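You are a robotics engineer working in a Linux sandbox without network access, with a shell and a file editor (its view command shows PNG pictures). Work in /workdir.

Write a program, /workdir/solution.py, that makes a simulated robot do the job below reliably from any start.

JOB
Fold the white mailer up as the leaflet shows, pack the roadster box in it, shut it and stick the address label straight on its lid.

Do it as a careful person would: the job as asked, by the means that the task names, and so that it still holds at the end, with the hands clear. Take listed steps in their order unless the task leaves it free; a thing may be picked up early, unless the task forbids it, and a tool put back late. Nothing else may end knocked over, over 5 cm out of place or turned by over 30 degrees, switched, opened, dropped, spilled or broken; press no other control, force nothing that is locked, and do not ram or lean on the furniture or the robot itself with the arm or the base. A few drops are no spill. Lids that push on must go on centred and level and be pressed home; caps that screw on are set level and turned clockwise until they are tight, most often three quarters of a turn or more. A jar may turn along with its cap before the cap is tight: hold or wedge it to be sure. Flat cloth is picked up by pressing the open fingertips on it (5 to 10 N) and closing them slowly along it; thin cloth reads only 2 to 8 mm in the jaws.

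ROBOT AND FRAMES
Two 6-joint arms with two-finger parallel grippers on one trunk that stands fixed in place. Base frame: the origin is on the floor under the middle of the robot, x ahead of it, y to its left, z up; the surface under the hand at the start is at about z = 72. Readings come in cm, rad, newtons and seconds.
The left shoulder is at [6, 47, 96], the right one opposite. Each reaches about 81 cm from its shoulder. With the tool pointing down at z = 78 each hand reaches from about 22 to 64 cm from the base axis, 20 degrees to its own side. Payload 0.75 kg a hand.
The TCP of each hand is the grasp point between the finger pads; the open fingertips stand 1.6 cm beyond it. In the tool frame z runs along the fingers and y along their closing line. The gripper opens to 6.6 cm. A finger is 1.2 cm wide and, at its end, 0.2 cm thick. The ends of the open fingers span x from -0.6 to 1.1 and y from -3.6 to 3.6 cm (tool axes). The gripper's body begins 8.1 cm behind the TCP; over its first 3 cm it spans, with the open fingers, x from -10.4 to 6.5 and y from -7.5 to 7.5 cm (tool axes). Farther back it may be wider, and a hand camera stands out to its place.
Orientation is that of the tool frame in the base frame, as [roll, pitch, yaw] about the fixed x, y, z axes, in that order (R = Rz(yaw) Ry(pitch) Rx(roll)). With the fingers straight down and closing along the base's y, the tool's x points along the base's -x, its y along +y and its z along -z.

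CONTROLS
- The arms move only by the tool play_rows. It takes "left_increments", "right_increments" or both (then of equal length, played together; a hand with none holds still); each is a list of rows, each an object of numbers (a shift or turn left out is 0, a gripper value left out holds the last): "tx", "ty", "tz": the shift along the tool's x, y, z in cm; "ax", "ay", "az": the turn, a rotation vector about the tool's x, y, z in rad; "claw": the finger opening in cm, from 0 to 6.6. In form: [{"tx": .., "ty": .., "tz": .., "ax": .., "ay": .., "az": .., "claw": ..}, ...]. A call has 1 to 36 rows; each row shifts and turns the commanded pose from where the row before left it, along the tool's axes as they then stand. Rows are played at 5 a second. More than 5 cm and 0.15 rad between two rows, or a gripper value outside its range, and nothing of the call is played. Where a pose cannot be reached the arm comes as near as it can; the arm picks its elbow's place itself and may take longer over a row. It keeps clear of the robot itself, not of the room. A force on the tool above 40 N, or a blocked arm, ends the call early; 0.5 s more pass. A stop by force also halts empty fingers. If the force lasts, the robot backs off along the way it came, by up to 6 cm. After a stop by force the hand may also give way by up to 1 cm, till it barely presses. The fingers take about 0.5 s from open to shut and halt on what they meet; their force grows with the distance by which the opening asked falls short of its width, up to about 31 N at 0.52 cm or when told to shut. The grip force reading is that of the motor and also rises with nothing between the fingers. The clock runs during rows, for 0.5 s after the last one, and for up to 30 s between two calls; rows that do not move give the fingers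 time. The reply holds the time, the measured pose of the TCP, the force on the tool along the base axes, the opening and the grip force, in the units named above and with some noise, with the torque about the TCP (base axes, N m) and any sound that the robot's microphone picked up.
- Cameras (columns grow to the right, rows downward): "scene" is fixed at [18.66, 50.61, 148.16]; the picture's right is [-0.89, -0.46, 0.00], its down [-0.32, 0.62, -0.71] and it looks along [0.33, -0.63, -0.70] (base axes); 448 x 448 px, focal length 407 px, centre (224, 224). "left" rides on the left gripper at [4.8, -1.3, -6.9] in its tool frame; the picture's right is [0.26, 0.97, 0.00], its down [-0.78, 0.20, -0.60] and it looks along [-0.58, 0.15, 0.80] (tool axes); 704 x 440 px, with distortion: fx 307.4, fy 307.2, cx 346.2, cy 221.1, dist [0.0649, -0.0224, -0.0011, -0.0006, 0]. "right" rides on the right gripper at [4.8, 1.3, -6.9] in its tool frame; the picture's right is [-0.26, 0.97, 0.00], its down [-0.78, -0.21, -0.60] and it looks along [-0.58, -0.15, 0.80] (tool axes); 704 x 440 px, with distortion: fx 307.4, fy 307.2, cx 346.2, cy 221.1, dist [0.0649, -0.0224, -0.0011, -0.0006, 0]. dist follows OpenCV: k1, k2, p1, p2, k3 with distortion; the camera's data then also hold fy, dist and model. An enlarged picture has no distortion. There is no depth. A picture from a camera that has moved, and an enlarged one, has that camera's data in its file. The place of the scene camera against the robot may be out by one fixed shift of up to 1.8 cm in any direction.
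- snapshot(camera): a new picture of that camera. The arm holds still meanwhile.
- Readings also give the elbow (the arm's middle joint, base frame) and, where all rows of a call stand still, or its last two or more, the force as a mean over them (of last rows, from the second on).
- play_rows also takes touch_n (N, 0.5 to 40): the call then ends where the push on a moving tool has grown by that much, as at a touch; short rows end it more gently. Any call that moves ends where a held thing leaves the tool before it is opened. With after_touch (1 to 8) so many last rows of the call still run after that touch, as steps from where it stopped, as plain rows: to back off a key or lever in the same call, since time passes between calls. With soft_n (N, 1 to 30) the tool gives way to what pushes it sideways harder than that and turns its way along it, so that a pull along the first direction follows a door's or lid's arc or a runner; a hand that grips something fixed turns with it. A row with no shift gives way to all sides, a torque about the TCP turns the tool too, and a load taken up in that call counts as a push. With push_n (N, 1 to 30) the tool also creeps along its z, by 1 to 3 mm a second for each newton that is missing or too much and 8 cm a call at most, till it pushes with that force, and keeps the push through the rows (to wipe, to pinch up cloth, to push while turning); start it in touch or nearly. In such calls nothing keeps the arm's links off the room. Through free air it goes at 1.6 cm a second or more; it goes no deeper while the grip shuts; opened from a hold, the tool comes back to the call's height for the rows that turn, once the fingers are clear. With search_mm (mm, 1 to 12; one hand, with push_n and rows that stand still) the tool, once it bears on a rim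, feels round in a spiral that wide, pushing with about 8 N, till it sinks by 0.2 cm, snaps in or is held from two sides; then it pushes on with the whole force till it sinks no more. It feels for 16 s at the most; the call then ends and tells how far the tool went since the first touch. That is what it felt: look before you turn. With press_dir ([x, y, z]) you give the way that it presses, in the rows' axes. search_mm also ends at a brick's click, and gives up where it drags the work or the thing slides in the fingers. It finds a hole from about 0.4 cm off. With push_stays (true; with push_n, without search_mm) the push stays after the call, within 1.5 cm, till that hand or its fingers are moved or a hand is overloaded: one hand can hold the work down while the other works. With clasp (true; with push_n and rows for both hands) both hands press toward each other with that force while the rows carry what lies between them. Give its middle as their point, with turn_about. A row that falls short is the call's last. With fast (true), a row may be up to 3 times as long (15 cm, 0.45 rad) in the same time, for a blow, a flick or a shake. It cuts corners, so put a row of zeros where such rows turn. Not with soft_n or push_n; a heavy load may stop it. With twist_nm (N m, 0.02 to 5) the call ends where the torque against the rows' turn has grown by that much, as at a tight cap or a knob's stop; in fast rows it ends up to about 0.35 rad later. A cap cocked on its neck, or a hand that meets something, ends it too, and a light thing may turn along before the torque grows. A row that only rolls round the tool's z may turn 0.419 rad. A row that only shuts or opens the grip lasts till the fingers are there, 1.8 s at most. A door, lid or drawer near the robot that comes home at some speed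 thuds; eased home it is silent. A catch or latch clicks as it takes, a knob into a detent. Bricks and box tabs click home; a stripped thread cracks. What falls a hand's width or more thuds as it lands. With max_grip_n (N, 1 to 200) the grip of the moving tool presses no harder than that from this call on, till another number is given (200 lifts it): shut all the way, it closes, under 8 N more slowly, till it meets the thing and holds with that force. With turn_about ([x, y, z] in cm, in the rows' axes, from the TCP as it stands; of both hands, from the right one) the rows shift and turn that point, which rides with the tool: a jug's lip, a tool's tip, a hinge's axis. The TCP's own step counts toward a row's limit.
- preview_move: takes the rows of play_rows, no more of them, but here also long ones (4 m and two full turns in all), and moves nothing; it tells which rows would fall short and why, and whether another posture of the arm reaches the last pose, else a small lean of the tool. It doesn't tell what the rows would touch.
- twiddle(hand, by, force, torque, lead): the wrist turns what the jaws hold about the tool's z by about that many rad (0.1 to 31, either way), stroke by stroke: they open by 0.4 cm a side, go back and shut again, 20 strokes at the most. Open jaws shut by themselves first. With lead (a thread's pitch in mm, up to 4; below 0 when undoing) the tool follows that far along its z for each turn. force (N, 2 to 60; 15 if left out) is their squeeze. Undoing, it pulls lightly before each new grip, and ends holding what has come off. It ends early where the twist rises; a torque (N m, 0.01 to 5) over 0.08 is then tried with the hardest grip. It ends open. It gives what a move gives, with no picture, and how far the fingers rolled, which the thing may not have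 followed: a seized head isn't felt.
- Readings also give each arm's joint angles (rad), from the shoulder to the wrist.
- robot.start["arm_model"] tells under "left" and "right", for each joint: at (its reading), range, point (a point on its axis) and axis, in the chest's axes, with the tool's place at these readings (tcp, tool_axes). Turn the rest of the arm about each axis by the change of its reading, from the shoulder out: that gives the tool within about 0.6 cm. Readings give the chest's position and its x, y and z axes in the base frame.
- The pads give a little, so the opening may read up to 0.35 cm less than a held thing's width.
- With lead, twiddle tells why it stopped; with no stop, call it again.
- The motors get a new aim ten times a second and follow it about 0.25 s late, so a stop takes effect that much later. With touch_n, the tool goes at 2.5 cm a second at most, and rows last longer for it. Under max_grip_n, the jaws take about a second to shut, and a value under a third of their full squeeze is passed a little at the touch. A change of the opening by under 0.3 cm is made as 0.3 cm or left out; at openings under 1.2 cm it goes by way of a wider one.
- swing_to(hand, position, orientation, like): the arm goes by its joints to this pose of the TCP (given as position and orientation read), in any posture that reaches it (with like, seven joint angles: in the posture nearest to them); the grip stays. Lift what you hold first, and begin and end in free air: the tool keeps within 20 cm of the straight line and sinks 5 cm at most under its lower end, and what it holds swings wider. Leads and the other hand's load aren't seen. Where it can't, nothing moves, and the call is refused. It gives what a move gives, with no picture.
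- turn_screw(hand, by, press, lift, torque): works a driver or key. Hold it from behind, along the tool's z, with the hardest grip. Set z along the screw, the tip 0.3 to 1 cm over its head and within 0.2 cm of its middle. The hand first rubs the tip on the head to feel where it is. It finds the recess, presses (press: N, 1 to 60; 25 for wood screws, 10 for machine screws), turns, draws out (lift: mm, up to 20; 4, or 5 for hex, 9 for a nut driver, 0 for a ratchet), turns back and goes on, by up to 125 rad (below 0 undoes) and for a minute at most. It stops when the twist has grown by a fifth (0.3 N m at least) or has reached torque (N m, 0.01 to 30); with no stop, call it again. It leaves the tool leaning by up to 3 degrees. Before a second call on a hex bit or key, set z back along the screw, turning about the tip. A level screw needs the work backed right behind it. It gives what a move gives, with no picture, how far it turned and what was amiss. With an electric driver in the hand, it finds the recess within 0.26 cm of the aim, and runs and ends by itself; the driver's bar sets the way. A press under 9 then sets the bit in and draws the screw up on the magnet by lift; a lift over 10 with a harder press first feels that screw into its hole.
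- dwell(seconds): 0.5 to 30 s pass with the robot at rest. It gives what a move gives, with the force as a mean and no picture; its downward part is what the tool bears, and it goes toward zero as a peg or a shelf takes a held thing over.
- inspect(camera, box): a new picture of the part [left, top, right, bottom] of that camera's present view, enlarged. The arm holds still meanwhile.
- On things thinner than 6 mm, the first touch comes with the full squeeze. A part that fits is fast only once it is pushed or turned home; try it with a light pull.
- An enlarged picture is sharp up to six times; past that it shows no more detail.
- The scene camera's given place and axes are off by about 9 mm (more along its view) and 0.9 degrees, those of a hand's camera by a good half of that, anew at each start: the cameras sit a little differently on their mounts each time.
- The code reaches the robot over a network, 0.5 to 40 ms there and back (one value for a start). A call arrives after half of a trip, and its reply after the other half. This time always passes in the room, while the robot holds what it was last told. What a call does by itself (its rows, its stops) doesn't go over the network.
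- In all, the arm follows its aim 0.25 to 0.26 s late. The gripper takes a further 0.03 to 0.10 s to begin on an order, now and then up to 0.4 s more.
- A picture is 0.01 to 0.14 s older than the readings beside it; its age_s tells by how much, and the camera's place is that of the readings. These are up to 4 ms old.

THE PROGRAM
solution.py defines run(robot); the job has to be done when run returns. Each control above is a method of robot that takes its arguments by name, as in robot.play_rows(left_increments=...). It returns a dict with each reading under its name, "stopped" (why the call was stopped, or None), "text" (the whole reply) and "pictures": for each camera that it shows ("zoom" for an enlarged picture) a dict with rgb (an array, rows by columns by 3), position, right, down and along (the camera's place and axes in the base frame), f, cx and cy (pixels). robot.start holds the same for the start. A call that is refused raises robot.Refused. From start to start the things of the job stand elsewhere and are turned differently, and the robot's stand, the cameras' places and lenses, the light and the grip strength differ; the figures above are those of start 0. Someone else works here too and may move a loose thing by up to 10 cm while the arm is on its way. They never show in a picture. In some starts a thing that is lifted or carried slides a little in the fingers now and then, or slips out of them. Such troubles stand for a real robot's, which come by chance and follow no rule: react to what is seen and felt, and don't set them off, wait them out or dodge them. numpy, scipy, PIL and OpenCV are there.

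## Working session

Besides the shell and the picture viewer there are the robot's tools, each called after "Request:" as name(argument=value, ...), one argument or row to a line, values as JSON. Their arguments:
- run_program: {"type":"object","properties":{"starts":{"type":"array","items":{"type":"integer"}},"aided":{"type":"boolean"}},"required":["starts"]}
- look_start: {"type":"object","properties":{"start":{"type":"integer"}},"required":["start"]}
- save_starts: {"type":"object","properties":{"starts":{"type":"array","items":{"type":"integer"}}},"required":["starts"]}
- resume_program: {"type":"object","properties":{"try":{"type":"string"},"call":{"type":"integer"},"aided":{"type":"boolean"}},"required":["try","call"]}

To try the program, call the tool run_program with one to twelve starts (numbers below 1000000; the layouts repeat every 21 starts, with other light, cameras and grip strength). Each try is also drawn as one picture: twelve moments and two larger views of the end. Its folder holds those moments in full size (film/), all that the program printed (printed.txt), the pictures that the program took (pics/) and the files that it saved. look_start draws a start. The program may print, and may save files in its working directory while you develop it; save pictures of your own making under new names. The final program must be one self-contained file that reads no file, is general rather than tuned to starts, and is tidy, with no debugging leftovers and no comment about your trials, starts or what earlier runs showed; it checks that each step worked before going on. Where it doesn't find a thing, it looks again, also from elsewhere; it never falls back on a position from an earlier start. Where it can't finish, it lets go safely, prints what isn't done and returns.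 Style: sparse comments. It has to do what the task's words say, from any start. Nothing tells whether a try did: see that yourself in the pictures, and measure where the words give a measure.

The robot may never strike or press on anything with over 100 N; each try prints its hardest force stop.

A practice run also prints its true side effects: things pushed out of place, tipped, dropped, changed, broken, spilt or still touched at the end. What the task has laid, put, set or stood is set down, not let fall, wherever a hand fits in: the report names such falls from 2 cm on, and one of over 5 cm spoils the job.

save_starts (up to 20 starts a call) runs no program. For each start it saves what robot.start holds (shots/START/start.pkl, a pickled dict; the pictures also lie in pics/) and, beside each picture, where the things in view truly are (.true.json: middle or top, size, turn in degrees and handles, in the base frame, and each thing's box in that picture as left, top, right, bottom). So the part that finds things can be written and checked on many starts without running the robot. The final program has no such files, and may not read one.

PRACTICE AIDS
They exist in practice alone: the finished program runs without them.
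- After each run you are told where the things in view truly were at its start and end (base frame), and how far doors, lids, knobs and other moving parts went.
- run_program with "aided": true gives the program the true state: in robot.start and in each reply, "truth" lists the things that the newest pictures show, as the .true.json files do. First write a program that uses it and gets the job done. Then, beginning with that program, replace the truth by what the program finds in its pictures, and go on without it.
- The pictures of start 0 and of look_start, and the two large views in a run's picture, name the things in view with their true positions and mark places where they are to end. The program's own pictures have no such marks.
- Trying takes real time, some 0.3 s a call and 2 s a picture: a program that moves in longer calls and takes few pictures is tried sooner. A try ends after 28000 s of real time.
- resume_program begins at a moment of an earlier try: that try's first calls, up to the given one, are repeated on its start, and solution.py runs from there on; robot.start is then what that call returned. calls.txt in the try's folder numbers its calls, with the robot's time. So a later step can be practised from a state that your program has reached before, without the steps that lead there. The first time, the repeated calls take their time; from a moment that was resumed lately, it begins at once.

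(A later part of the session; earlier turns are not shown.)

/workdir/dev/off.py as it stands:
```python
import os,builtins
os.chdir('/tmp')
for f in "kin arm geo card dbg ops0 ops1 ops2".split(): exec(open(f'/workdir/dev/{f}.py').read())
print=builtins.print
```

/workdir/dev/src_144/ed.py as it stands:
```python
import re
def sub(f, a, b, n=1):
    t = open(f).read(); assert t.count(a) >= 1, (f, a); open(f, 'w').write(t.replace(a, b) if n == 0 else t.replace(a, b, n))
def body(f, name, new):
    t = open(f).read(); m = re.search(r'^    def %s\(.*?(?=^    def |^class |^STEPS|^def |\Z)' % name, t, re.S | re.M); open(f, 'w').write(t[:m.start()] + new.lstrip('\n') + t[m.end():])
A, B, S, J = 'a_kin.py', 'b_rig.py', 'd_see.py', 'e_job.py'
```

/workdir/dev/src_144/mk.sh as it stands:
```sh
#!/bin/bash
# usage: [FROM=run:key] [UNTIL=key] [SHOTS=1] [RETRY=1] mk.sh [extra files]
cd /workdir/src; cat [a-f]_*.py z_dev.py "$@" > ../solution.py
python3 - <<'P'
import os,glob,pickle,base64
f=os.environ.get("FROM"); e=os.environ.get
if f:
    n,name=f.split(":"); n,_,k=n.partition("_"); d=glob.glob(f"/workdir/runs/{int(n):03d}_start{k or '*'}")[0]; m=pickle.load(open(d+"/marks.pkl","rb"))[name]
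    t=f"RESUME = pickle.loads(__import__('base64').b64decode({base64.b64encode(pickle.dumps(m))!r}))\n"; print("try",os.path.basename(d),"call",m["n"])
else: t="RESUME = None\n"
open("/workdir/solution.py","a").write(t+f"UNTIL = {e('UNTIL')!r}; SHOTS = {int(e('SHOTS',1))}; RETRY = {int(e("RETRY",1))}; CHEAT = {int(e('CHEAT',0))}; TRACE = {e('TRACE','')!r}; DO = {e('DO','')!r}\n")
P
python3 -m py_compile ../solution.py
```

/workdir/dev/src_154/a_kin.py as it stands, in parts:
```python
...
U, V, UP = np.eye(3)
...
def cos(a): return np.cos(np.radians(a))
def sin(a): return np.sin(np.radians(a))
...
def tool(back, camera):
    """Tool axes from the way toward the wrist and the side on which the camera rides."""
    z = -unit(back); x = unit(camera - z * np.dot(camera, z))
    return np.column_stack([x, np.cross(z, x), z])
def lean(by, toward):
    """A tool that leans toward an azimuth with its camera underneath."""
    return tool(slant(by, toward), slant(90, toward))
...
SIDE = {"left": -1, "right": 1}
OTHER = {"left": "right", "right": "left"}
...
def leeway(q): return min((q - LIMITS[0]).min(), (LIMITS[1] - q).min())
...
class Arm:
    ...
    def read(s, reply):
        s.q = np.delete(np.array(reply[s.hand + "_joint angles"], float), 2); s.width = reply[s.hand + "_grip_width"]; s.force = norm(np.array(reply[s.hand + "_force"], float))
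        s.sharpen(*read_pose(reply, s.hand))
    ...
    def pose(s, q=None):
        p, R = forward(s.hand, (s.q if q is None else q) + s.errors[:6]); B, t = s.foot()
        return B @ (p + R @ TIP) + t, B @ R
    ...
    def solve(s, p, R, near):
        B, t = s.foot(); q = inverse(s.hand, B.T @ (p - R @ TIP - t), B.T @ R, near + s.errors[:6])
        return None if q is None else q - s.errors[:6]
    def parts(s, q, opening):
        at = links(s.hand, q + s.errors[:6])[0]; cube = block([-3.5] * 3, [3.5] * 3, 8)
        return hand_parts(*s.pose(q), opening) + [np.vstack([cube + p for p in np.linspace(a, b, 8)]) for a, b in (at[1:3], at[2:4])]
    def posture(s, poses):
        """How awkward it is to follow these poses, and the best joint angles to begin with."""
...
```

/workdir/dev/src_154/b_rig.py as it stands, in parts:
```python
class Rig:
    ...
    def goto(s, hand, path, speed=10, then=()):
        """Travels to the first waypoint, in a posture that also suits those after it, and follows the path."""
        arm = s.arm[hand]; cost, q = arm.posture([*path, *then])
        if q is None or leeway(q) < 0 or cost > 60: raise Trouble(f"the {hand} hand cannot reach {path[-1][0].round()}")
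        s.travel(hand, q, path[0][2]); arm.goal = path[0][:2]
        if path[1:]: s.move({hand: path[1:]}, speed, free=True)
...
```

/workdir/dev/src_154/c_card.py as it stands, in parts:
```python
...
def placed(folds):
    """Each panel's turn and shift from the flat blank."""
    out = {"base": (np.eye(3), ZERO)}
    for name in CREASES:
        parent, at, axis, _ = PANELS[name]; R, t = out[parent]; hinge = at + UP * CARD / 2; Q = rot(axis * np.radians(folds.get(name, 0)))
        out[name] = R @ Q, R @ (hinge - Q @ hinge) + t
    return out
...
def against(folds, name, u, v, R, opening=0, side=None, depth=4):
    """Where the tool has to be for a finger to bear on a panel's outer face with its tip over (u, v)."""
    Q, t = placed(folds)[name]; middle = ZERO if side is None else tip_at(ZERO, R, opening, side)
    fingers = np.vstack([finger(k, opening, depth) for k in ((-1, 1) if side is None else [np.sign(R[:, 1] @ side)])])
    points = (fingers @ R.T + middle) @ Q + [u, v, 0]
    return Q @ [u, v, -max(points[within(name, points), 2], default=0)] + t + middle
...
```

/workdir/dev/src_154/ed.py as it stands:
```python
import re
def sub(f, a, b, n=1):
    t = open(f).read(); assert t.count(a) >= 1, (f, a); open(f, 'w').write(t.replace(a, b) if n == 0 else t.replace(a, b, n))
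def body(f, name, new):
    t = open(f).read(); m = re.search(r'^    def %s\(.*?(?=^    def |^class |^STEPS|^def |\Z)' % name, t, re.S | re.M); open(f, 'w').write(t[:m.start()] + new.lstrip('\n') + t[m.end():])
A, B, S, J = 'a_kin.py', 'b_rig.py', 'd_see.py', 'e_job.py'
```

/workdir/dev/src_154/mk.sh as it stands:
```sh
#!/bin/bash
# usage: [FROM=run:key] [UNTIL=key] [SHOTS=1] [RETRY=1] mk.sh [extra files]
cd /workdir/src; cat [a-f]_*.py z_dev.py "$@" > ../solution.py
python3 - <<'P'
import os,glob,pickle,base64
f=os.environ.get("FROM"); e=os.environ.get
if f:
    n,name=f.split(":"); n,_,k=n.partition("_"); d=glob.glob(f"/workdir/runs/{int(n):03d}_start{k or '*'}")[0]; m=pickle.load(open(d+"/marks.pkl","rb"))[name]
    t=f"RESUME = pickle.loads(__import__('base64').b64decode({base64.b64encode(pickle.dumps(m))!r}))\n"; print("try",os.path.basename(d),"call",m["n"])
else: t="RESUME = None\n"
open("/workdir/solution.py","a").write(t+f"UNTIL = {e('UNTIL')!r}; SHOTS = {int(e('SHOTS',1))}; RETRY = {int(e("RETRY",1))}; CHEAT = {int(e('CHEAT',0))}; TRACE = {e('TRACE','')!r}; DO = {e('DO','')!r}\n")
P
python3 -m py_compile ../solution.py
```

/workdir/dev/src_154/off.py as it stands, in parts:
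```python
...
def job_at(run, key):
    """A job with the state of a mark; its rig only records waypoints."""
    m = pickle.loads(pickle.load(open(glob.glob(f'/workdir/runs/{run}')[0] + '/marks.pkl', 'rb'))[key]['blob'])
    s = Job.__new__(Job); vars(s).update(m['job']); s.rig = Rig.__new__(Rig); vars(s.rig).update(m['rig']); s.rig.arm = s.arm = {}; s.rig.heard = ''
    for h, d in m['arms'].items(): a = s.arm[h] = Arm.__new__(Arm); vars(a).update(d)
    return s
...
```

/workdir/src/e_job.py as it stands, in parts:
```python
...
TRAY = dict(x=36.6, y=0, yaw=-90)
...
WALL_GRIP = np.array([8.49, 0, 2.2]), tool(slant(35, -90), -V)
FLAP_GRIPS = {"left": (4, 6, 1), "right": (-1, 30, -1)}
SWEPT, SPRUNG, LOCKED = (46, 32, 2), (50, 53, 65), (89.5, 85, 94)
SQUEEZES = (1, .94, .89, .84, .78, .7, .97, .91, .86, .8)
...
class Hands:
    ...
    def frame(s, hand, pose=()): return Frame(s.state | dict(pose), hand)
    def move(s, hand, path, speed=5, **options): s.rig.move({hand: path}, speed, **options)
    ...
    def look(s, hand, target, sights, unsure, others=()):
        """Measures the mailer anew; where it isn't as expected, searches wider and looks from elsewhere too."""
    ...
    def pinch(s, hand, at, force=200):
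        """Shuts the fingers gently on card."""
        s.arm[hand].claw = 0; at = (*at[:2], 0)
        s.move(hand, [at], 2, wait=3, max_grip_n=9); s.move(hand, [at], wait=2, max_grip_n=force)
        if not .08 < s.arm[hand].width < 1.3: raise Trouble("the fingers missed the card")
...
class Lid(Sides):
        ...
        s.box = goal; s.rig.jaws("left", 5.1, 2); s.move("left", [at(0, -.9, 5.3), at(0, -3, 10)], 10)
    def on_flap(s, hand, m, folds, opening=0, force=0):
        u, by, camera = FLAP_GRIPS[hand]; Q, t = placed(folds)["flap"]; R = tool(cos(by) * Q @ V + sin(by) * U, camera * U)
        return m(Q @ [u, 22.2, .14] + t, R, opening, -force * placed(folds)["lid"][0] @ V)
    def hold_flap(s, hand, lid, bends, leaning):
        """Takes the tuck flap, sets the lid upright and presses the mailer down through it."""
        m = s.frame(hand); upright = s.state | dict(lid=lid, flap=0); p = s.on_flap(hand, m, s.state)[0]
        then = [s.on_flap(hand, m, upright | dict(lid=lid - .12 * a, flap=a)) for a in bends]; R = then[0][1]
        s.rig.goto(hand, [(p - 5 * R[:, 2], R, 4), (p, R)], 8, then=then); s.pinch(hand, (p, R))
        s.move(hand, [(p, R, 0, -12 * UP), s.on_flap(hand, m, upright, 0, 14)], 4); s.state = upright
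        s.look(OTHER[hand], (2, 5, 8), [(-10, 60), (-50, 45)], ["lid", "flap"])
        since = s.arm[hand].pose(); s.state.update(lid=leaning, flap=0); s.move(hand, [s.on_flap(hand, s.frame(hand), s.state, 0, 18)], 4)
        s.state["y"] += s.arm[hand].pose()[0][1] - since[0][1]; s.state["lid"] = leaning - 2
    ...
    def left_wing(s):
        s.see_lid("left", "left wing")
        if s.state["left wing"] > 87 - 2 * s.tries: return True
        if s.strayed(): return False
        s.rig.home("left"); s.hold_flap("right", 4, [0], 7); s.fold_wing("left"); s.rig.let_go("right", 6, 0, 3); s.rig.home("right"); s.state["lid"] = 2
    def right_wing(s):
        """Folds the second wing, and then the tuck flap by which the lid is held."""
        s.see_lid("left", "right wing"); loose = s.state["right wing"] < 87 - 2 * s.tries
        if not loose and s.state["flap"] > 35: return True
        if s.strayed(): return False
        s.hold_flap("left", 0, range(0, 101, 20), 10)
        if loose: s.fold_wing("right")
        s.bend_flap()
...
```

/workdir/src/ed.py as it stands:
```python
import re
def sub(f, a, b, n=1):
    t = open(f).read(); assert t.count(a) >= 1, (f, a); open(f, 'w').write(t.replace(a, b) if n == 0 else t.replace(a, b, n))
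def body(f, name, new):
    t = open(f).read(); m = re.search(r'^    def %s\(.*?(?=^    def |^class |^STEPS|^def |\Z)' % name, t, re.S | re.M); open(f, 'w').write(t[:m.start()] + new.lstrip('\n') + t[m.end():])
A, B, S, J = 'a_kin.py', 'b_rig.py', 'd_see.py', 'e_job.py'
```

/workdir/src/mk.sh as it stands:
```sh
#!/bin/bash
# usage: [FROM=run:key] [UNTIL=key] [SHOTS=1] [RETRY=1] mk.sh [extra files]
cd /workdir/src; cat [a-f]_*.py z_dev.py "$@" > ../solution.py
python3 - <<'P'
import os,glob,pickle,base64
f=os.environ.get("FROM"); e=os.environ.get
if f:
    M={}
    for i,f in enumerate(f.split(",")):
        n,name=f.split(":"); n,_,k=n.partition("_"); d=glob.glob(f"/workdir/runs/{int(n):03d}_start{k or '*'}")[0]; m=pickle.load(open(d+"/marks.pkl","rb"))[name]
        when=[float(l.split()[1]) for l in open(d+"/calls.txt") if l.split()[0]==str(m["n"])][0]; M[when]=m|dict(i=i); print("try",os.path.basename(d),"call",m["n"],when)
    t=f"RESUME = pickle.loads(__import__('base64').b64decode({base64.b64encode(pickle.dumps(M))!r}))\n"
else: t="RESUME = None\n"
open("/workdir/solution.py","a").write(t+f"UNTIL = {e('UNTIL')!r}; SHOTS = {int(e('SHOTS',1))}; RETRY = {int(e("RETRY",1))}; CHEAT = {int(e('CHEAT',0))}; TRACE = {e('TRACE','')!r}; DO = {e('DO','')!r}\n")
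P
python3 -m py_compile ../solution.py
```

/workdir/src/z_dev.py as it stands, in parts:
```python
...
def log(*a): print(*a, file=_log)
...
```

```bash
cd /workdir/src; python3 - <<'P'
exec(open('/workdir/src/off.py').read())
s=job_at('154_start24','fold_wing_right'); L,Rr=s.arm['left'],s.arm['right']; s.state.update(TRAY,lid=8,flap=0)
m=s.frame('right')
def at(e, force=6, opening=5, r=3, out=0):
    R = lean(55, np.interp(e, [0, 90], [22, 8])); folds = s.state | {"right wing": e}
    return m(against(folds, "right wing", 7.71 + r, 16.2, R, opening, -V) - out * R[:, 2], R, opening)
path=[at(10),at(100),at(135,3,2.7),at(162,0,1.1)]; c2,q=Rr.posture(path); work=[]
for P2,R2,w,_ in path: q=Rr.solve(P2,R2,q); work.append(np.vstack(Rr.parts(q,w)))
pres={}
for by,t in ((55,10),(60,20)):
  c,q=Rr.posture([m(np.array([7,-2.5,5.3]),lean(by,t))]); pres[by,t]=np.vstack(Rr.parts(q,0))
for cam in (1,-1):
 for by in (0,6,15,25):
  for u in (4,1,-1):
    FLAP_GRIPS['left']=(u,by,cam); ml=s.frame('left')
    P=[s.on_flap('left',ml,s.state|dict(lid=l,flap=f)) for l,f in ((8,0),(-9,5),(-14,30),(-17,45),(-17,60),(-16,80),(-15,100))]
    c,q=L.posture(P)
    if q is None: print(cam,by,u,'no'); continue
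    own=[];Q=[]
    for p,R,*_ in P: q=L.solve(p,R,q); own.append(np.vstack(L.parts(q,0))); Q.append(q)
    print(cam,by,u,round(c,1),round(leeway(np.array(Q)),2),'wing',min(cdist(own[0],w).min() for w in work).round(1),'press',[float(min(cdist(o,w).min() for o in own).round(1)) for w in pres.values()],Q[0],Q[-1])
P
```

```text
1 0 4 5.8 0.27 wing 1.4 press [2.4, 3.9] [ 0.93  0.67  1.08 -0.11  1.35 -0.65] [ 1.22  0.84  1.6  -1.76  1.36  0.83]
1 0 1 no
1 0 -1 no
1 6 4 5.5 0.39 wing 2.9 press [3.7, 5.4] [ 0.91  0.6   1.21 -0.05  1.2  -0.69] [ 1.2   0.8   1.7  -1.88  1.3   0.92]
1 6 1 7.2 0.21 wing 1.2 press [0.8, 2.6] [ 0.94  0.7   1.04 -0.05  1.28 -0.66] [ 1.22  0.86  1.56 -1.84  1.29  0.83]
1 6 -1 no
1 15 4 6.2 0.47 wing 5.2 press [5.9, 7.7] [ 0.86  0.51  1.38  0.08  1.   -0.79] [ 1.16  0.75  1.84 -2.09  1.24  1.06]
1 15 1 6.1 0.41 wing 3.5 press [3.1, 5.0] [ 0.9   0.6   1.24  0.06  1.06 -0.74] [ 1.18  0.8   1.71 -2.04  1.21  0.98]
1 15 -1 6.0 0.31 wing 2.5 press [1.8, 3.5] [ 0.92  0.66  1.13  0.05  1.1  -0.72] [ 1.2   0.84  1.62 -2.01  1.2   0.92]
1 25 4 6.5 0.52 wing 7.8 press [8.6, 10.4] [ 0.81  0.45  1.54  0.29  0.8  -0.99] [ 1.09  0.7   1.95 -2.36  1.2   1.22]
1 25 1 5.9 0.47 wing 5.8 press [5.8, 7.7] [ 0.85  0.52  1.42  0.25  0.84 -0.92] [ 1.13  0.75  1.84 -2.3   1.16  1.15]
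1 25 -1 5.6 0.44 wing 4.7 press [4.2, 6.0] [ 0.88  0.57  1.33  0.23  0.87 -0.87] [ 1.14  0.78  1.75 -2.26  1.13  1.1 ]
-1 0 4 38.9 -0.15 wing 4.7 press [6.6, 7.3] [ 0.93  0.65  1.11  3.03 -1.23 -0.65] [ 1.21  0.83  1.62  1.37 -1.26  0.85]
-1 0 1 no
-1 0 -1 no
-1 6 4 46.2 -0.23 wing 5.6 press [7.4, 8.2] [ 0.9   0.58  1.24  3.1  -1.09 -0.69] [ 1.19  0.79  1.72  1.25 -1.2   0.93]
-1 6 1 46.7 -0.22 wing 2.6 press [4.5, 5.3] [ 0.93  0.68  1.07  3.09 -1.16 -0.66] [ 1.22  0.85  1.59  1.29 -1.19  0.85]
-1 6 -1 no
-1 15 4 138.6 -1.16 wing 6.9 press [8.9, 9.3] [0.86 0.5  1.4  0.08 0.99 2.34] [ 1.15  0.74  1.85 -2.1   1.24  4.21]
-1 15 1 130.4 -1.08 wing 3.9 press [5.9, 6.8] [0.89 0.58 1.26 0.07 1.04 2.39] [ 1.18  0.79  1.73 -2.05  1.21  4.13]
-1 15 -1 124.7 -1.03 wing 1.9 press [4.0, 4.9] [0.92 0.64 1.16 0.06 1.09 2.42] [ 1.19  0.83  1.64 -2.02  1.2   4.08]
-1 25 4 154.5 -1.32 wing 8.5 press [10.5, 10.7] [0.8  0.44 1.56 0.3  0.79 2.14] [ 1.08  0.7   1.97 -2.37  1.2   4.37]
-1 25 1 146.9 -1.25 wing 5.5 press [7.6, 8.5] [0.85 0.51 1.44 0.26 0.83 2.21] [ 1.12  0.74  1.85 -2.32  1.16  4.3 ]
-1 25 -1 141.6 -1.2 wing 3.6 press [5.7, 6.6] [0.87 0.56 1.35 0.24 0.86 2.26] [ 1.14  0.78  1.77 -2.28  1.13  4.25]
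```

```bash
cd /workdir/src; python3 - <<'P'
exec(open('ed.py').read())
body(J,'on_flap','''    def on_flap(s, hand, m, folds, opening=0, force=0):
        Q, t = placed(folds)["flap"]; R = tool(Q @ [sin(28), cos(28), 0], -SIDE[hand] * U)
        return m(Q @ [-1, 22.2, .14] + t, R, opening, -force * placed(folds)["lid"][0] @ V)
''')
body(J,'hold_flap','''    def hold_flap(s, hand, bends):
        """Takes the tuck flap, sets the lid upright and presses the mailer down through it."""
        m = s.frame(hand); upright = s.state | dict(lid=3, flap=0); p = s.on_flap(hand, m, s.state)[0]
        then = [s.on_flap(hand, m, upright | dict(lid=3 - .15 * a, flap=a)) for a in bends]; R = then[0][1]
        s.rig.goto(hand, [(p - 5 * R[:, 2], R, 4), (p, R)], 8, then=then); s.pinch(hand, (p, R))
        s.move(hand, [(p, R, 0, -12 * UP), s.on_flap(hand, m, upright, 0, 14)], 4); s.state = upright
        s.look(OTHER[hand], (2, 5, 8), [(-10, 60), (-50, 45)], ["lid", "flap"])
        since = s.arm[hand].pose(); s.state.update(lid=8, flap=0); s.move(hand, [s.on_flap(hand, s.frame(hand), s.state, 0, 18)], 4)
        s.state["y"] += s.arm[hand].pose()[0][1] - since[0][1]; s.state["lid"] = 6
''')
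sub(J,'s.hold_flap("right", 4, [0], 7)','s.hold_flap("right", [0])')
sub(J,'s.hold_flap("left", 0, range(0, 101, 20), 10)','s.hold_flap("left", range(0, 101, 20))')
sub(J,'FLAP_GRIPS = {"left": (4, 6, 1), "right": (-1, 30, -1)}\n','')
P
FROM=154_27:fold_wing_left,154_24:fold_wing_right TRACE=fold_wing,bend_flap UNTIL=shut DO='s.rig.let_go("right",6,0,3); s.rig.home("right"); THEN="left_wing" ### s.rig.let_go("left",6,0,3); THEN="right_wing"' ./mk.sh
```

```text
try 154_start27 call 577 860.8
try 154_start24 call 628 899.0
```

Request:
resume_program(
  try="154_start27",
  call=577,
  aided=true,
)

```text
start 27: the program ran to its end; ended at 1008 s after 123 calls; force stops 0; side effects: none; picture: runs/158_start27/film.png
truly, at the start (base frame, cm): white mailer middle [32.4, -4.1, 72.1], turned -51.0 degrees; roadster box middle [53.0, 19.2, 73.7], turned 128.0 degrees; white mailer inside top [32.7, -3.8, 72.3], turned -51.0 degrees; address label middle [40.6, -40.8, 79.5], turned -95.0 degrees; white mailer lid middle [44.1, 5.6, 72.1], turned to -0.0 degrees (shut 90.0, open 0.0); white mailer left lid wing middle [38.2, 12.9, 72.1], turned to 0.0 degrees (shut 90.0, open 0.0); white mailer back wall middle [38.3, 0.8, 72.1], turned to -0.0 degrees (shut 90.0, open 0.0); white mailer tuck flap middle [49.6, 10.1, 72.1], turned to 0.0 degrees (shut 90.0, open 0.0); white mailer left back ear middle [31.4, 9.0, 72.1], turned to 0.0 degrees (shut 90.0, open 0.0); white mailer right lid wing middle [50.2, -1.6, 72.1], turned to 0.0 degrees (shut 90.0, open 0.0); white mailer left outer wall middle [25.3, 4.6, 72.1], turned to -0.0 degrees (shut 90.0, open 0.0); white mailer right back ear middle [45.0, -7.6, 72.1], turned to 0.0 degrees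 (shut 90.0, open 0.0); white mailer left wall top middle [23.5, 6.7, 72.1], turned to 0.0 degrees (shut 90.0, open 0.0); white mailer left inner wall middle [21.8, 8.8, 72.1], turned to 0.0 degrees (shut 90.0, open 0.0); white mailer right front ear middle [33.4, -17.1, 72.1], turned to -0.0 degrees (shut 90.0, open 0.0); white mailer right inner wall middle [43.0, -16.9, 72.1], turned to 0.0 degrees (shut 90.0, open 0.0)
truly, at the end (base frame, cm): white mailer middle [34.9, -0.6, 72.1], turned -90.0 degrees; roadster box middle [34.4, -0.4, 74.0], turned 90.0 degrees; white mailer inside top [35.3, -0.6, 72.3], turned -90.0 degrees; address label middle [40.6, -40.8, 79.5], turned -95.0 degrees; white mailer tuck flap middle [40.0, -0.6, 88.5], turned to 51.9 degrees (shut 90.0, open 0.0); white mailer left lid wing middle [39.1, 7.2, 82.3], turned to 87.7 degrees (shut 90.0, open 0.0); white mailer lid middle [40.8, -0.6, 82.0], turned to -6.5 degrees (shut 90.0, open 0.0); white mailer right lid wing middle [39.1, -8.2, 82.3], turned to 90.4 degrees (shut 90.0, open 0.0); white mailer left wall top middle [34.9, 8.0, 77.0], turned to 84.7 degrees (shut 90.0, open 0.0); white mailer left inner wall middle [34.9, 7.6, 74.7], turned to 94.4 degrees (shut 90.0, open 0.0); white mailer left outer wall middle [34.9, 8.3, 74.6], turned to 89.4 degrees (shut 90.0, open 0.0); white mailer front wall middle [29.6, -0.5, 74.5], turned to 89.6 degrees (shut 90.0, open 0.0); white mailer back wall middle [40.1, -0.6, 74.6], turned to 89.4 degrees (shut 90.0, open 0.0); white mailer right wall top middle [34.8, -9.1, 77.0], turned to 85.8 degrees (shut 90.0, open 0.0); white mailer right inner wall middle [34.8, -8.7, 74.6], turned to 93.3 degrees (shut 90.0, open 0.0); white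 mailer right outer wall middle [34.8, -9.4, 74.6], turned to 89.4 degrees (shut 90.0, open 0.0)
truly, parts that move: white mailer lid turns from 90 (shut) to 0 (open) degrees: -0 at the start, -15.5 to 8.7 on the way, -6.5 at the end; white mailer left lid wing turns from 90 (shut) to 0 (open) degrees: 0 at the start, 0 to 164.5 on the way, 87.7 at the end; white mailer back wall turns from 90 (shut) to 0 (open) degrees: -0 at the start, -0 to 91.4 on the way, 89.4 at the end; white mailer tuck flap turns from 90 (shut) to 0 (open) degrees: 0 at the start, 0 to 101.8 on the way, 51.9 at the end; white mailer left back ear turns from 90 (shut) to 0 (open) degrees: 0 at the start, 0 to 89.4 on the way, 89.4 at the end; white mailer right lid wing turns from 90 (shut) to 0 (open) degrees: 0 at the start, 0 to 165.1 on the way, 90.4 at the end; white mailer left outer wall turns from 90 (shut) to 0 (open) degrees: -0 at the start, -0 to 89.4 on the way, 89.4 at the end; white mailer right back ear turns from 90 (shut) to 0 (open) degrees: 0 at the start, 0 to 89.5 on the way, 89.4 at the end
```

Request:
resume_program(
  try="154_start24",
  call=628,
  aided=true,
)

```text
start 24: the program ran to its end; ended at 983 s after 68 calls; force stops 0; side effects: none; picture: runs/159_start24/film.png
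truly, at the start (base frame, cm): white mailer middle [37.0, -5.6, 72.1], turned -107.0 degrees; roadster box middle [53.1, 20.5, 73.7], turned -110.0 degrees; white mailer inside top [37.4, -5.7, 72.3], turned -107.0 degrees; address label middle [51.1, -35.5, 79.5], turned -67.0 degrees; white mailer left front ear middle [33.0, 6.9, 72.1], turned to -0.0 degrees (shut 90.0, open 0.0); white mailer left outer wall middle [40.3, 5.1, 72.1], turned to -0.0 degrees (shut 90.0, open 0.0); white mailer left wall top middle [41.1, 7.7, 72.1], turned to 0.0 degrees (shut 90.0, open 0.0); white mailer left inner wall middle [41.9, 10.3, 72.1], turned to 0.0 degrees (shut 90.0, open 0.0); white mailer front wall middle [29.7, -3.4, 72.1], turned to 0.0 degrees (shut 90.0, open 0.0); white mailer left back ear middle [47.3, 2.4, 72.1], turned to 0.0 degrees (shut 90.0, open 0.0); white mailer right outer wall middle [33.7, -16.4, 72.1], turned to -0.0 degrees (shut 90.0, open 0.0); white mailer right wall top middle [32.9, -19.0, 72.1], turned to 0.0 degrees (shut 90.0, open 0.0); white mailer right inner wall middle [32.1, -21.6, 72.1], turned to 0.0 degrees (shut 90.0, open 0.0); white mailer right front ear middle [26.6, -13.7, 72.1], turned to -0.0 degrees (shut 90.0, open 0.0); white mailer right back ear middle [41.0, -18.1, 72.1], turned to 0.0 degrees (shut 90.0, open 0.0); white mailer back wall middle [44.3, -7.9, 72.1], turned to -0.0 degrees (shut 90.0, open 0.0)
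truly, at the end (base frame, cm): white mailer middle [35.9, 1.1, 72.1], turned -90.0 degrees; roadster box middle [35.9, 1.1, 74.0], turned -94.0 degrees; white mailer inside top [36.3, 1.1, 72.3], turned -90.0 degrees; address label middle [51.1, -35.5, 79.5], turned -67.0 degrees; white mailer tuck flap middle [40.4, 1.0, 88.5], turned to 50.7 degrees (shut 90.0, open 0.0); white mailer left lid wing middle [39.9, 8.7, 82.3], turned to 90.6 degrees (shut 90.0, open 0.0); white mailer lid middle [41.6, 1.0, 82.0], turned to -3.1 degrees (shut 90.0, open 0.0); white mailer right lid wing middle [39.8, -6.7, 82.3], turned to 89.0 degrees (shut 90.0, open 0.0); white mailer left wall top middle [36.0, 9.6, 77.0], turned to 85.8 degrees (shut 90.0, open 0.0); white mailer left inner wall middle [36.0, 9.2, 74.6], turned to 93.4 degrees (shut 90.0, open 0.0); white mailer left outer wall middle [36.0, 9.9, 74.6], turned to 89.4 degrees (shut 90.0, open 0.0); white mailer left back ear middle [39.0, 9.6, 74.4], turned to 89.4 degrees (shut 90.0, open 0.0); white mailer front wall middle [30.6, 1.1, 74.5], turned to 89.7 degrees (shut 90.0, open 0.0); white mailer back wall middle [41.2, 1.0, 74.6], turned to 89.2 degrees (shut 90.0, open 0.0); white mailer right wall top middle [35.8, -7.4, 77.0], turned to 87.9 degrees (shut 90.0, open 0.0); white mailer right inner wall middle [35.8, -7.1, 74.6], turned to 91.3 degrees (shut 90.0, open 0.0)
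truly, parts that move: white mailer left front ear turns from 90 (shut) to 0 (open) degrees: -0 at the start, -0 to -0 on the way, -0 at the end; white mailer left outer wall turns from 90 (shut) to 0 (open) degrees: -0 at the start, -0 to 89.4 on the way, 89.4 at the end; white mailer left wall top turns from 90 (shut) to 0 (open) degrees: 0 at the start, 0 to 85.8 on the way, 85.8 at the end; white mailer left inner wall turns from 90 (shut) to 0 (open) degrees: 0 at the start, 0 to 93.4 on the way, 93.4 at the end; white mailer front wall turns from 90 (shut) to 0 (open) degrees: 0 at the start, 0 to 89.7 on the way, 89.7 at the end; white mailer left back ear turns from 90 (shut) to 0 (open) degrees: 0 at the start, 0 to 89.4 on the way, 89.4 at the end; white mailer right outer wall turns from 90 (shut) to 0 (open) degrees: -0 at the start, -0 to 89.5 on the way, 89.4 at the end; white mailer right wall top turns from 90 (shut) to 0 (open) degrees: 0 at the start, 0 to 87.9 on the way, 87.9 at the end
```

```bash
cd /workdir/runs; for d in $(ls -td * | head -2); do echo $d; cut -c1-170 $d/log.txt; done
```

```text
159_start24
== right_wing @631 sim 902 real 4 cpu 1
  fit 639 r2.4 0.40 x=36.4+0.13 y=-0.1-0.15 yaw=-90-0.1 LT=86+11 | lid=2 flap=3 RW=6
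  [646] pinch left: x=36.4 yaw=-89 F=90 B=90 lid=2 flap=3 LFE=89 LBE=89 LW=91 LO=89 LT=86 LI=93 RFE=89 RBE=89 RW=4 RO=90 RT=80 RI=99
  fit 655 r2.4 0.35 x=36.4-0.07 y=-0.1-0.03 yaw=-89-0.8 LT=86+11 | lid=4 flap=2
  [657] hold_flap left: y=0.4 lid=7 flap=2
     662 fold_wing r [9.1 8.4 11.2] e[0. 0.1 -0. ] w5.0 y=0.6 
     663 fold_wing r [9.4 6.5 10.9] e[-0. -0.1 -0.1] w5.0 | l [-1.1 3.6 17. ] e[0.4 0.2 0.1] w0.2 yaw=-90 lid=6 flap=3 RW=14 
     664 fold_wing r [9. 5.5 10.9] e[-0.2 -0.4 -0. ] w5.0 | l [-1. 3.9 17.1] e[0.5 0.6 0.1] w0.2 y=0.9 yaw=-91 lid=4 flap=5 RW=38 
     665 fold_wing r [8.3 4.7 10.9] e[-0.4 -0.3 0.2] w5.0 | l [-1. 3.9 17.1] e[0.5 0.5 0.1] w0.2 RW=62 
     666 fold_wing r [7.5 4.4 10.9] e[-0.4 -0.2 0.2] w5.0 | l [-1. 3.7 17. ] e[0.5 0.3 0.1] w0.2 lid=5 flap=4 RW=84 
     667 fold_wing r [6.7 4.2 11.1] e[-0.3 -0. 0.4] w5.0 | l [-1. 3.5 17. ] e[0.6 0.1 0.1] w0.2 lid=6 flap=3 RW=106 
     668 fold_wing r [5.9 4. 11.1] e[-0.1 0.4 0.4] w3.8 | l [-1. 3.3 17. ] e[0.5 -0.1 0.1] w0.2 lid=8 flap=2 RW=129 
     669 fold_wing r [5.2 3.7 11.2] e[-0.1 0.4 0.4] w2.7 | l [-1. 3.3 17. ] e[0.5 -0.1 0.1] w0.2 lid=8 RW=143 tilt[0.2 nan 0. ] 
     670 fold_wing r [4.6 4. 10.8] e[0.1 0.3 -0.1] w1.1 | l [-1. 3.4 17. ] e[0.5 0. 0.1] w0.2 lid=10 RW=165 tilt[0.4 nan 0.1] 
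     671 fold_wing r [13. 4.9 14.2] e[0. 0. 0.] w5.0 | l [-1. 3.4 17. ] e[0.5 0.1 0.1] w0.2 RW=89 tilt[0.4 nan 0.1] 
  [672] fold_wing right:  tilt[0.4 nan 0.1]
     677 bend_flap r [7. -2.5 6.3] e[0. 0. 0.] w0.0  tilt[0.4 nan 0.2] 
     678 bend_flap r [6.9 -2.6 5.4] e[-0.1 -0.1 0.1] w0.0 B=89 lid=9 RT=82 RI=98 
     679 bend_flap l [-1.3 5.4 14.9] e[-0.3 -0.4 -0. ] w0.2 yaw=-90 lid=-12 flap=100 RT=85 RI=94 
     680 bend_flap l [-1.2 4.2 16.3] e[-0.2 -0.5 0.1] w0.2 lid=-4 flap=59 
     684 bend_flap r [10.9 -2.5 9.4] e[-0.1 0. 0.1] w0.0 y=0.7 flap=51 RT=88 RI=91 
  fit 695 r2.4 0.38 x=36.3+0.01 y=0.7-0.07 yaw=-90-1.4 LT=86+11 RT=88-10 RI=91+7 | lid=-5 flap=51 RW=87
== shut @695 sim 980 real 105 cpu 12
  label u 36.60 v 15.20 z 7.50 yaw 23 lid -3 flap 51
== end @696 sim 980 real 107 cpu 12
158_start27
== left_wing @583 sim 868 real 8 cpu 0
  fit 588 r2.4 0.42 x=36.0+0.07 y=-0.7-0.13 yaw=-90+0.1 LT=85+12 RT=80-3 | lid=-1 flap=7 LW=0
  [598] pinch right: x=36.0 y=-0.7 yaw=-90 F=89 B=91 lid=-2 flap=6 LFE=89 LBE=89 LO=89 LT=85 LI=94 RFE=89 RBE=90 RW=1 RO=90 RT=80 RI=99
  fit 607 r2.4 0.36 x=36.0+0.05 y=-1.0+0.02 yaw=-89-1.0 LT=85+12 RT=80-4 | lid=3 flap=3
  [609] hold_flap right: y=-1.4 yaw=-89 lid=7 flap=3
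     614 fold_wing l [9.2 8.4 11.3] e[0.1 0.1 0. ] w5.0  
     615 fold_wing l [9.4 6.4 10.9] e[-0.1 -0.2 -0.1] w4.9 | r [-1. 3.4 17. ] e[0.5 0.2 0.1] w0.2 y=-1.7 lid=5 LW=10 
     616 fold_wing l [9.1 5.5 10.9] e[-0.2 -0.4 -0. ] w5.0 | r [-0.9 3.6 17. ] e[0.6 0.4 0.1] w0.2 yaw=-88 lid=4 flap=5 LW=31 
     617 fold_wing l [8.4 4.6 10.9] e[-0.4 -0.3 0.2] w5.0 | r [-0.9 3.7 17.1] e[0.6 0.4 0.1] w0.2 y=-1.9 LW=58 
     618 fold_wing l [7.6 4.4 10.9] e[-0.4 -0.1 0.3] w5.0 | r [-0.9 3.4 17. ] e[0.6 0.1 0.1] w0.2 lid=5 LW=80 
     619 fold_wing l [6.6 4. 11. ] e[-0.4 -0.1 0.3] w5.0 | r [-0.9 3.2 17. ] e[0.6 -0. 0.1] w0.2 flap=3 LW=106 
     620 fold_wing l [5.8 3.8 11.2] e[-0.2 0.3 0.5] w3.9 | r [-0.9 3.1 16.9] e[0.6 -0.1 0. ] w0.2 lid=7 LW=131 
     621 fold_wing l [5.3 3.6 11.3] e[-0.1 0.4 0.5] w2.7 | r [-0.9 3.1 16.9] e[0.6 -0.1 0. ] w0.2 LW=147 
     622 fold_wing l [4.6 3.7 10.8] e[0. 0. -0.1] w1.1 | r [-0.9 3.2 16.9] e[0.6 0. -0. ] w0.2 LW=164 
     623 fold_wing l [13. 5. 14.1] e[0.1 0. -0. ] w5.0 | r [-0.9 3.3 16.9] e[0.6 0. -0. ] w0.2 LW=88 
  [624] fold_wing left: 
  fit 638 r2.4 0.38 x=35.8+0.05 y=-1.9-0.12 yaw=-89-0.6 LT=85+12 RT=80-3 | lid=-0 flap=4 LW=89
== right_wing @638 sim 930 real 85 cpu 8
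  fit 642 r2.4 0.40 x=35.8-0.01 y=-1.9-0.14 yaw=-89-0.6 LT=85+12 RT=80-3 | lid=-1 flap=5 RW=1
  [649] pinch left: x=35.7 yaw=-89 lid=-2 flap=6
  fit 659 r2.4 0.36 x=35.7+0.00 y=-1.6-0.09 yaw=-89-0.3 LT=85+12 RT=80-3 | lid=2 flap=3
  [661] hold_flap left: y=-1.0 lid=5 flap=4
     666 fold_wing r [9.2 8.5 11.2] e[0.1 0.1 0. ] w5.0  
     667 fold_wing r [9.5 6.6 10.9] e[-0. -0.1 -0.1] w4.9 | l [-1.2 3.6 17.1] e[0.5 0.2 0.2] w0.2 x=35.5 y=-0.8 yaw=-90 lid=4 RW=10 
     668 fold_wing r [9.1 5.5 10.9] e[-0.2 -0.3 -0. ] w5.0 | l [-1.1 3.8 17.2] e[0.5 0.4 0.2] w0.2 y=-0.6 lid=2 flap=7 RW=34 
     669 fold_wing r [8.5 4.8 10.9] e[-0.4 -0.2 0.2] w5.0 | l [-1. 3.9 17.1] e[0.6 0.5 0.2] w0.2 x=35.3 RW=59 
     670 fold_wing r [7.5 4.4 10.9] e[-0.4 -0.1 0.2] w5.0 | l [-1. 3.8 17.2] e[0.6 0.4 0.2] w0.2 RW=84 
     671 fold_wing r [6.6 4.3 11. ] e[-0.4 0. 0.3] w5.0 | l [-1. 3.7 17.1] e[0.6 0.3 0.2] w0.2 RW=108 
     672 fold_wing r [5.8 4.2 11.1] e[-0.2 0.3 0.4] w3.9 | l [-1. 3.4 17.1] e[0.6 0. 0.2] w0.2 lid=4 flap=6 RW=134 
     673 fold_wing r [5.2 3.8 10.9] e[-0.2 0.4 0.2] w2.7 | l [-1. 3.4 17.1] e[0.6 -0. 0.1] w0.2 RW=146 
     674 fold_wing r [4.5 3.8 10.8] e[-0. 0. -0.1] w1.1 | l [-1. 3.5 17.1] e[0.6 0.1 0.2] w0.2 RW=165 
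     675 fold_wing r [13. 5.1 14.2] e[-0. 0.1 0.1] w5.0 | l [-1. 3.5 17.1] e[0.6 0.1 0.2] w0.2 RW=90 
  [676] fold_wing right: 
     681 bend_flap r [7.1 -2.5 6.3] e[0.1 -0. -0. ] w0.0  
     682 bend_flap r [6.9 -2.5 5.5] e[-0.1 -0. 0.2] w0.0  
     683 bend_flap l [-1.2 5.3 14.7] e[-0.2 -0.4 -0.2] w0.2 B=89 lid=-16 flap=102 RT=84 RI=96 
     684 bend_flap l [-1.1 4.3 16.2] e[-0.1 -0.5 0. ] w0.2 lid=-7 flap=62 
     688 bend_flap r [10.9 -2.4 9.4] e[-0.1 0.1 0.1] w0.0 y=-0.8 flap=52 RT=86 RI=93 
  fit 699 r2.4 0.37 x=35.3+0.02 y=-0.8-0.01 yaw=-90-0.7 LBE=89-3 LT=85+12 RT=86-8 RI=93+4 | lid=-7 flap=51 RW=87
== shut @699 sim 1005 real 183 cpu 16
  label u 40.20 v 5.70 z 7.50 yaw -5 lid -6 flap 52
== end @700 sim 1005 real 185 cpu 16
```

```bash
cd /workdir/src; python3 - <<'P'
exec(open('ed.py').read())
sub(J,'s.state.update(lid=8, flap=0)','s.state.update(lid=5, flap=0)')
sub(J,'s.state["lid"] = 6','s.state["lid"] = 3')
P
python3 - <<'P'
import glob,re,pickle
for d in sorted(glob.glob('/workdir/runs/154_*'))+sorted(glob.glob('/workdir/runs/144_*')):
    t=open(d+'/log.txt').read(); st=re.findall(r'^== (\w+) @(\d+)',t,re.M)
    n=[int(x[1]) for x in st]; shares=[float(x) for x in re.findall(r'fit \d+ r2.4 (\S+)',t)]
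    print(d[-11:].ljust(12),' '.join(f"{a[0][:5]}:{b-c:<3d}" for a,b,c in zip(st,n[1:],n)),'ears',t.count('fold_ear'),'low',sorted(shares)[:2])
P
```

```text
154_start22  surve:16  clear:16  lay_o:136 front:49  back_:70  left_:125 right:121 pack:30  left_:54  right:54  shut:36  to_de:27  stick:46  smoot:30  ears 4 low [0.36, 0.36]
154_start24  surve:16  clear:16  lay_o:66  front:49  back_:70  left_:113 right:119 pack:30  left_:104 ears 4 low [-0.02, -0.0]
154_start25  surve:16  clear:15  lay_o:136 front:49  back_:70  left_:110 right:124 pack:30  left_:54  right:54  shut:50  to_de:27  stick:46  smoot:30  ears 4 low [0.3, 0.31]
154_start27  surve:16  clear:16  lay_o:134 front:49  back_:70  left_:113 right:124 pack:30  ears 4 low [-0.16, -0.12]
154_start29  surve:18  clear:3   lay_o:66  front:49  back_:70  left_:110 right:115 pack:28  left_:54  right:52  shut:36  to_de:27  stick:48  smoot:30  ears 4 low [0.3, 0.31]
154_start31  surve:16  clear:39  lay_o:134 front:57  back_:120 left_:114 right:126 pack:30  left_:56  right:54  shut:46  to_de:27  stick:46  smoot:30  ears 4 low [0.17, 0.19]
154_start33  surve:16  clear:15  lay_o:134 front:49  back_:70  left_:110 right:121 pack:30  left_:54  right:52  shut:50  to_de:27  stick:46  smoot:30  ears 4 low [0.26, 0.29]
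154_start34  surve:16  clear:16  lay_o:136 front:49  back_:70  left_:119 right:116 pack:30  left_:54  right:52  shut:36  to_de:27  stick:46  smoot:30  ears 4 low [0.34, 0.34]
154_start35  surve:16  clear:16  lay_o:137 front:49  back_:122 left_:113 right:119 pack:30  left_:54  right:54  shut:40  to_de:27  stick:46  smoot:30  ears 4 low [0.33, 0.34]
154_start36  surve:16  clear:16  lay_o:66  front:49  back_:70  left_:113 right:118 pack:30  left_:54  right:52  shut:46  to_de:27  stick:46  smoot:30  ears 4 low [0.31, 0.31]
154_start37  surve:16  clear:16  lay_o:66  front:49  back_:70  left_:113 right:117 ears 4 low [-0.05, 0.42]
154_start38  surve:16  clear:16  lay_o:66  front:49  back_:70  left_:125 right:123 pack:26  left_:57  right:54  shut:40  to_de:27  stick:46  smoot:30  ears 4 low [0.33, 0.33]
/144_start0  surve:16  clear:15  lay_o:66  front:53  back_:70  left_:122 right:124 pack:28  left_:54  right:54  shut:37  to_de:27  stick:46  smoot:30  ears 4 low [0.16, 0.25]
144_start10  surve:16  clear:16  lay_o:132 front:49  back_:70  left_:113 right:115 pack:30  left_:106 ears 4 low [-0.06, 0.1]
144_start11  surve:16  clear:20  lay_o:68  front:49  back_:70  left_:113 right:120 pack:30  left_:59  right:76  shut:39  to_de:27  stick:47  smoot:30  ears 4 low [0.28, 0.31]
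144_start17  surve:16  clear:16  lay_o:132 front:49  back_:70  left_:113 right:116 pack:26  left_:54  right:52  shut:69  to_de:27  stick:46  smoot:30  ears 4 low [0.3, 0.3]
144_start18  surve:16  clear:16  lay_o:70  front:49  back_:70  left_:116 right:123 pack:30  left_:54  right:57  shut:37  to_de:27  stick:48  smoot:30  ears 4 low [0.32, 0.32]
144_start19  surve:18  clear:16  lay_o:68  front:49  back_:70  left_:121 right:117 pack:26  left_:54  right:77  shut:39  to_de:27  stick:46  smoot:30  ears 4 low [0.31, 0.32]
/144_start2  surve:16  clear:16  lay_o:68  front:49  back_:70  left_:126 right:119 pack:26  left_:54  right:74  shut:39  to_de:27  stick:46  smoot:30  ears 4 low [0.32, 0.32]
/144_start4  surve:16  clear:15  lay_o:134 front:49  back_:70  left_:113 right:124 pack:30  left_:54  right:54  shut:41  to_de:27  stick:78  smoot:30  ears 4 low [0.31, 0.32]
/144_start5  surve:16  clear:16  lay_o:66  front:49  back_:70  left_:125 right:118 pack:30  left_:54  right:54  shut:41  to_de:27  stick:46  smoot:30  ears 4 low [0.33, 0.34]
/144_start6  surve:16  clear:16  lay_o:134 front:49  back_:70  left_:117 right:115 pack:57  left_:54  right:52  shut:39  to_de:27  stick:46  smoot:30  ears 4 low [0.15, 0.31]
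/144_start7  surve:16  clear:15  lay_o:68  front:49  back_:70  left_:113 right:127 pack:59  left_:57  right:54  shut:39  to_de:27  stick:46  smoot:30  ears 4 low [0.3, 0.33]
/144_start9  surve:16  clear:16  lay_o:68  front:49  back_:70  left_:116 right:121 pack:30  left_:60  right:54  shut:39  to_de:27  stick:46  smoot:30  ears 4 low [0.29, 0.3]
```

```bash
cd /workdir/runs; for d in 154_start*; do echo $d; grep -A14 '^== shut' $d/log.txt | grep -E 'tuck|fit' | tail -6 | sed 's/| r \[.*\] w0.0//; s/LT=[^ ]* //; s/RT=[^ ]* //' | cut -c1-130; done
```

```text
154_start22
     692 tuck l [-2. -1.8 8.4] e[-0. 0.1 -0.1] w3.5  lid=52 flap=122 
     693 tuck l [-2. -1.9 7.4] e[-0. 0.4 0.2] w3.5  B=92 lid=59 flap=127 
     694 tuck l [-2. -2. 6.2] e[0. 0.4 0.1] w3.7  x=35.2 yaw=-92 lid=68 flap=132 
     695 tuck l [-2. -2.3 5.1] e[0. 0.1 -0. ] w4.4  lid=78 flap=122 
  fit 707 r2.4 0.48 x=33.8-0.01 y=0.3+0.02 yaw=-90-0.2 flap=88-4 LBE=90-3 RI=99-29 | lid=90 flap=84
  fit 711 r2.4 0.36 x=33.8-0.12 y=0.3-0.01 yaw=-90+0.0 flap=88-5 LFE=89-3 LBE=90-4 RI=99-29 | 
154_start24
154_start25
     682 tuck l [-1.9 -2.1 7. ] e[0.1 0.3 0. ] w3.7  lid=62 flap=125 
     683 tuck l [-1.9 -2.1 6. ] e[0.1 0.3 0.1] w4.0  lid=68 flap=127 
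     684 tuck l [-1.9 -2.5 4.9] e[0.1 -0. -0. ] w4.4  lid=80 flap=120 
  fit 698 r2.4 0.39 x=33.6+0.10 y=-0.7-0.12 yaw=-90+1.5 flap=95-9 | lid=83 flap=86
  fit 708 r2.4 0.40 x=33.3+0.14 y=-0.3-0.02 yaw=-90+1.2 flap=88-29 | lid=92 flap=59
  fit 712 r2.4 0.32 x=33.3-0.08 y=-0.3+0.04 yaw=-90+0.9 flap=88-29 | 
154_start27
154_start29
     586 tuck l [-1.9 -2.4 7.8] e[0.1 -0.4 -0.6] w3.8  lid=60 flap=111 
     587 tuck l [-1.9 -2.4 6.7] e[0.1 -0.1 -0.3] w3.8  lid=67 flap=115 
     588 tuck l [-1.9 -2.5 5.8] e[0.1 -0.2 -0.1] w3.9  lid=74 
     589 tuck l [-1.9 -2.4 5.2] e[0.1 0. 0.2] w4.4  lid=78 flap=113 
  fit 601 r2.4 0.47 x=34.5+0.16 y=-0.4+0.11 yaw=-90-0.3 flap=88-8 LI=96-21 | lid=89 flap=80
  fit 605 r2.4 0.40 x=34.5-0.01 y=-0.4+0.11 yaw=-90-0.3 flap=88-4 LI=96-21 | 
154_start31
     768 tuck l [-1.7 -2.1 6.8] e[0.3 0.2 -0.4] w3.6  lid=65 flap=124 
     769 tuck l [-1.7 -2.3 5.9] e[0.3 0. -0.1] w4.0  lid=72 flap=119 
     770 tuck l [-1.7 -2.4 5.1] e[0.3 -0. -0. ] w4.3  lid=79 flap=114 
  fit 782 r2.4 0.41 x=33.7+0.22 y=0.4+0.02 yaw=-87-0.2 flap=96-23 LBE=90-4 LW=90+4 LI=97-3 RW=91-3 RI=99-4 | lid=83 flap=72
  fit 792 r2.4 0.39 x=33.4+0.12 y=0.8+0.09 yaw=-87-0.8 F=89-4 flap=88+5 LBE=90-4 LW=90+4 LI=97-3 RW=91-3 RI=99-4 | lid=90 flap=93
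  fit 796 r2.4 0.35 x=33.4+0.19 y=0.8+0.12 yaw=-87-0.7 flap=88+5 LFE=89-3 LBE=90-5 LW=90+4 RW=91-3 RI=99-4 | 
154_start33
     675 tuck l [-1.9 -2.2 6.9] e[0.1 0.1 -0.2] w3.7  lid=64 flap=123 
     676 tuck l [-1.9 -2.3 6.1] e[0.1 0.1 0.1] w3.8  yaw=-93 B=92 lid=70 flap=126 
     677 tuck l [-1.9 -2.4 5.1] e[0.1 -0. -0. ] w4.2  lid=79 flap=122 
  fit 691 r2.4 0.35 x=32.8+0.17 y=-0.5-0.31 yaw=-92-0.5 flap=96-9 LW=89+5 LI=93-19 | lid=84 flap=87
  fit 701 r2.4 0.43 x=32.6+0.16 y=-0.2+0.01 yaw=-92-0.6 flap=88-28 LW=89+5 LI=93-19 | lid=90 flap=61
  fit 705 r2.4 0.26 x=32.6-0.08 y=-0.2+0.05 yaw=-92-0.3 flap=88-27 LW=89+5 LI=93-19 | 
154_start34
     679 tuck l [-1.8 -1.8 8.3] e[0.2 0. -0.3] w3.5  lid=53 flap=122 
     680 tuck l [-1.8 -1.8 7.2] e[0.2 0.4 -0. ] w3.5  lid=60 flap=128 
     681 tuck l [-1.7 -1.9 6.3] e[0.3 0.4 0.1] w3.9  yaw=-89 lid=67 flap=127 
     682 tuck l [-1.7 -2.2 5.2] e[0.3 0.1 -0. ] w4.2  lid=77 flap=124 
  fit 694 r2.4 0.45 x=37.0+0.13 y=-0.2+0.03 yaw=-89+0.6 LBE=90-4 LW=90+3 RW=90-3 | lid=90 flap=89
  fit 698 r2.4 0.37 x=37.0+0.02 y=-0.2+0.08 yaw=-89+0.5 LFE=89-3 LBE=90-4 LW=90+3 LI=97-3 RW=90-3 | 
154_start35
     733 tuck l [-2. -2.2 8. ] e[0. -0.2 -0.4] w3.5  yaw=-91 lid=59 flap=117 
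     734 tuck l [-2. -2.1 6.9] e[0. 0.2 -0.2] w3.6  lid=65 flap=123 
     735 tuck l [-2. -2.3 6. ] e[-0. 0.1 -0. ] w4.0  lid=71 flap=120 
     736 tuck l [-2. -2.4 5.2] e[-0. -0. 0.2] w4.3  lid=78 flap=114 
  fit 750 r2.4 0.44 x=35.4-0.01 y=0.3-0.05 yaw=-92+0.2 LI=96-5 RW=91-3 RI=99-26 | lid=91 flap=86
  fit 754 r2.4 0.35 x=35.4-0.05 y=0.3+0.02 yaw=-92+0.5 F=89-3 LI=96-5 RW=91-3 RI=99-26 | 
154_start36
     606 tuck l [-1.9 -2.4 6.7] e[0.1 -0. -0.4] w3.8  lid=67 flap=122 
     607 tuck l [-2. -2.4 6.1] e[0. -0. 0.1] w3.8  lid=71 
     608 tuck l [-2. -2.4 5. ] e[-0. -0. -0.] w4.2  lid=80 flap=119 
  fit 620 r2.4 0.38 x=33.6+0.04 y=-0.0-0.20 yaw=-88-0.1 flap=96-29 LBE=90-4 LI=95-3 RI=96-29 | lid=82 flap=67
  fit 630 r2.4 0.42 x=33.3+0.02 y=0.4-0.11 yaw=-88-0.5 F=89-3 flap=88-31 LBE=90-4 LI=95-3 RI=96-29 | lid=91 flap=57
  fit 634 r2.4 0.35 x=33.3-0.05 y=0.4-0.00 yaw=-88-0.3 flap=88-34 LBE=90-4 LI=95-3 RI=96-30 | 
154_start37
154_start38
     625 tuck l [-2. -2.4 7.8] e[0. -0.3 -0.5] w3.9  lid=61 flap=116 
     626 tuck l [-1.9 -2.4 6.5] e[0.1 -0. -0.4] w3.8  lid=67 flap=119 
     627 tuck l [-2. -2.2 5.7] e[0. 0.2 -0.1] w4.0  lid=72 flap=123 
     628 tuck l [-2. -2.4 4.9] e[0. 0.1 0. ] w4.4  lid=80 flap=118 
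  fit 642 r2.4 0.43 x=35.7+0.02 y=-0.8-0.15 yaw=-90-0.9 LBE=90-3 | lid=90 flap=87
  fit 646 r2.4 0.36 x=35.7-0.06 y=-0.8-0.08 yaw=-90-0.6 LFE=89-3 LBE=90-4 | 
```

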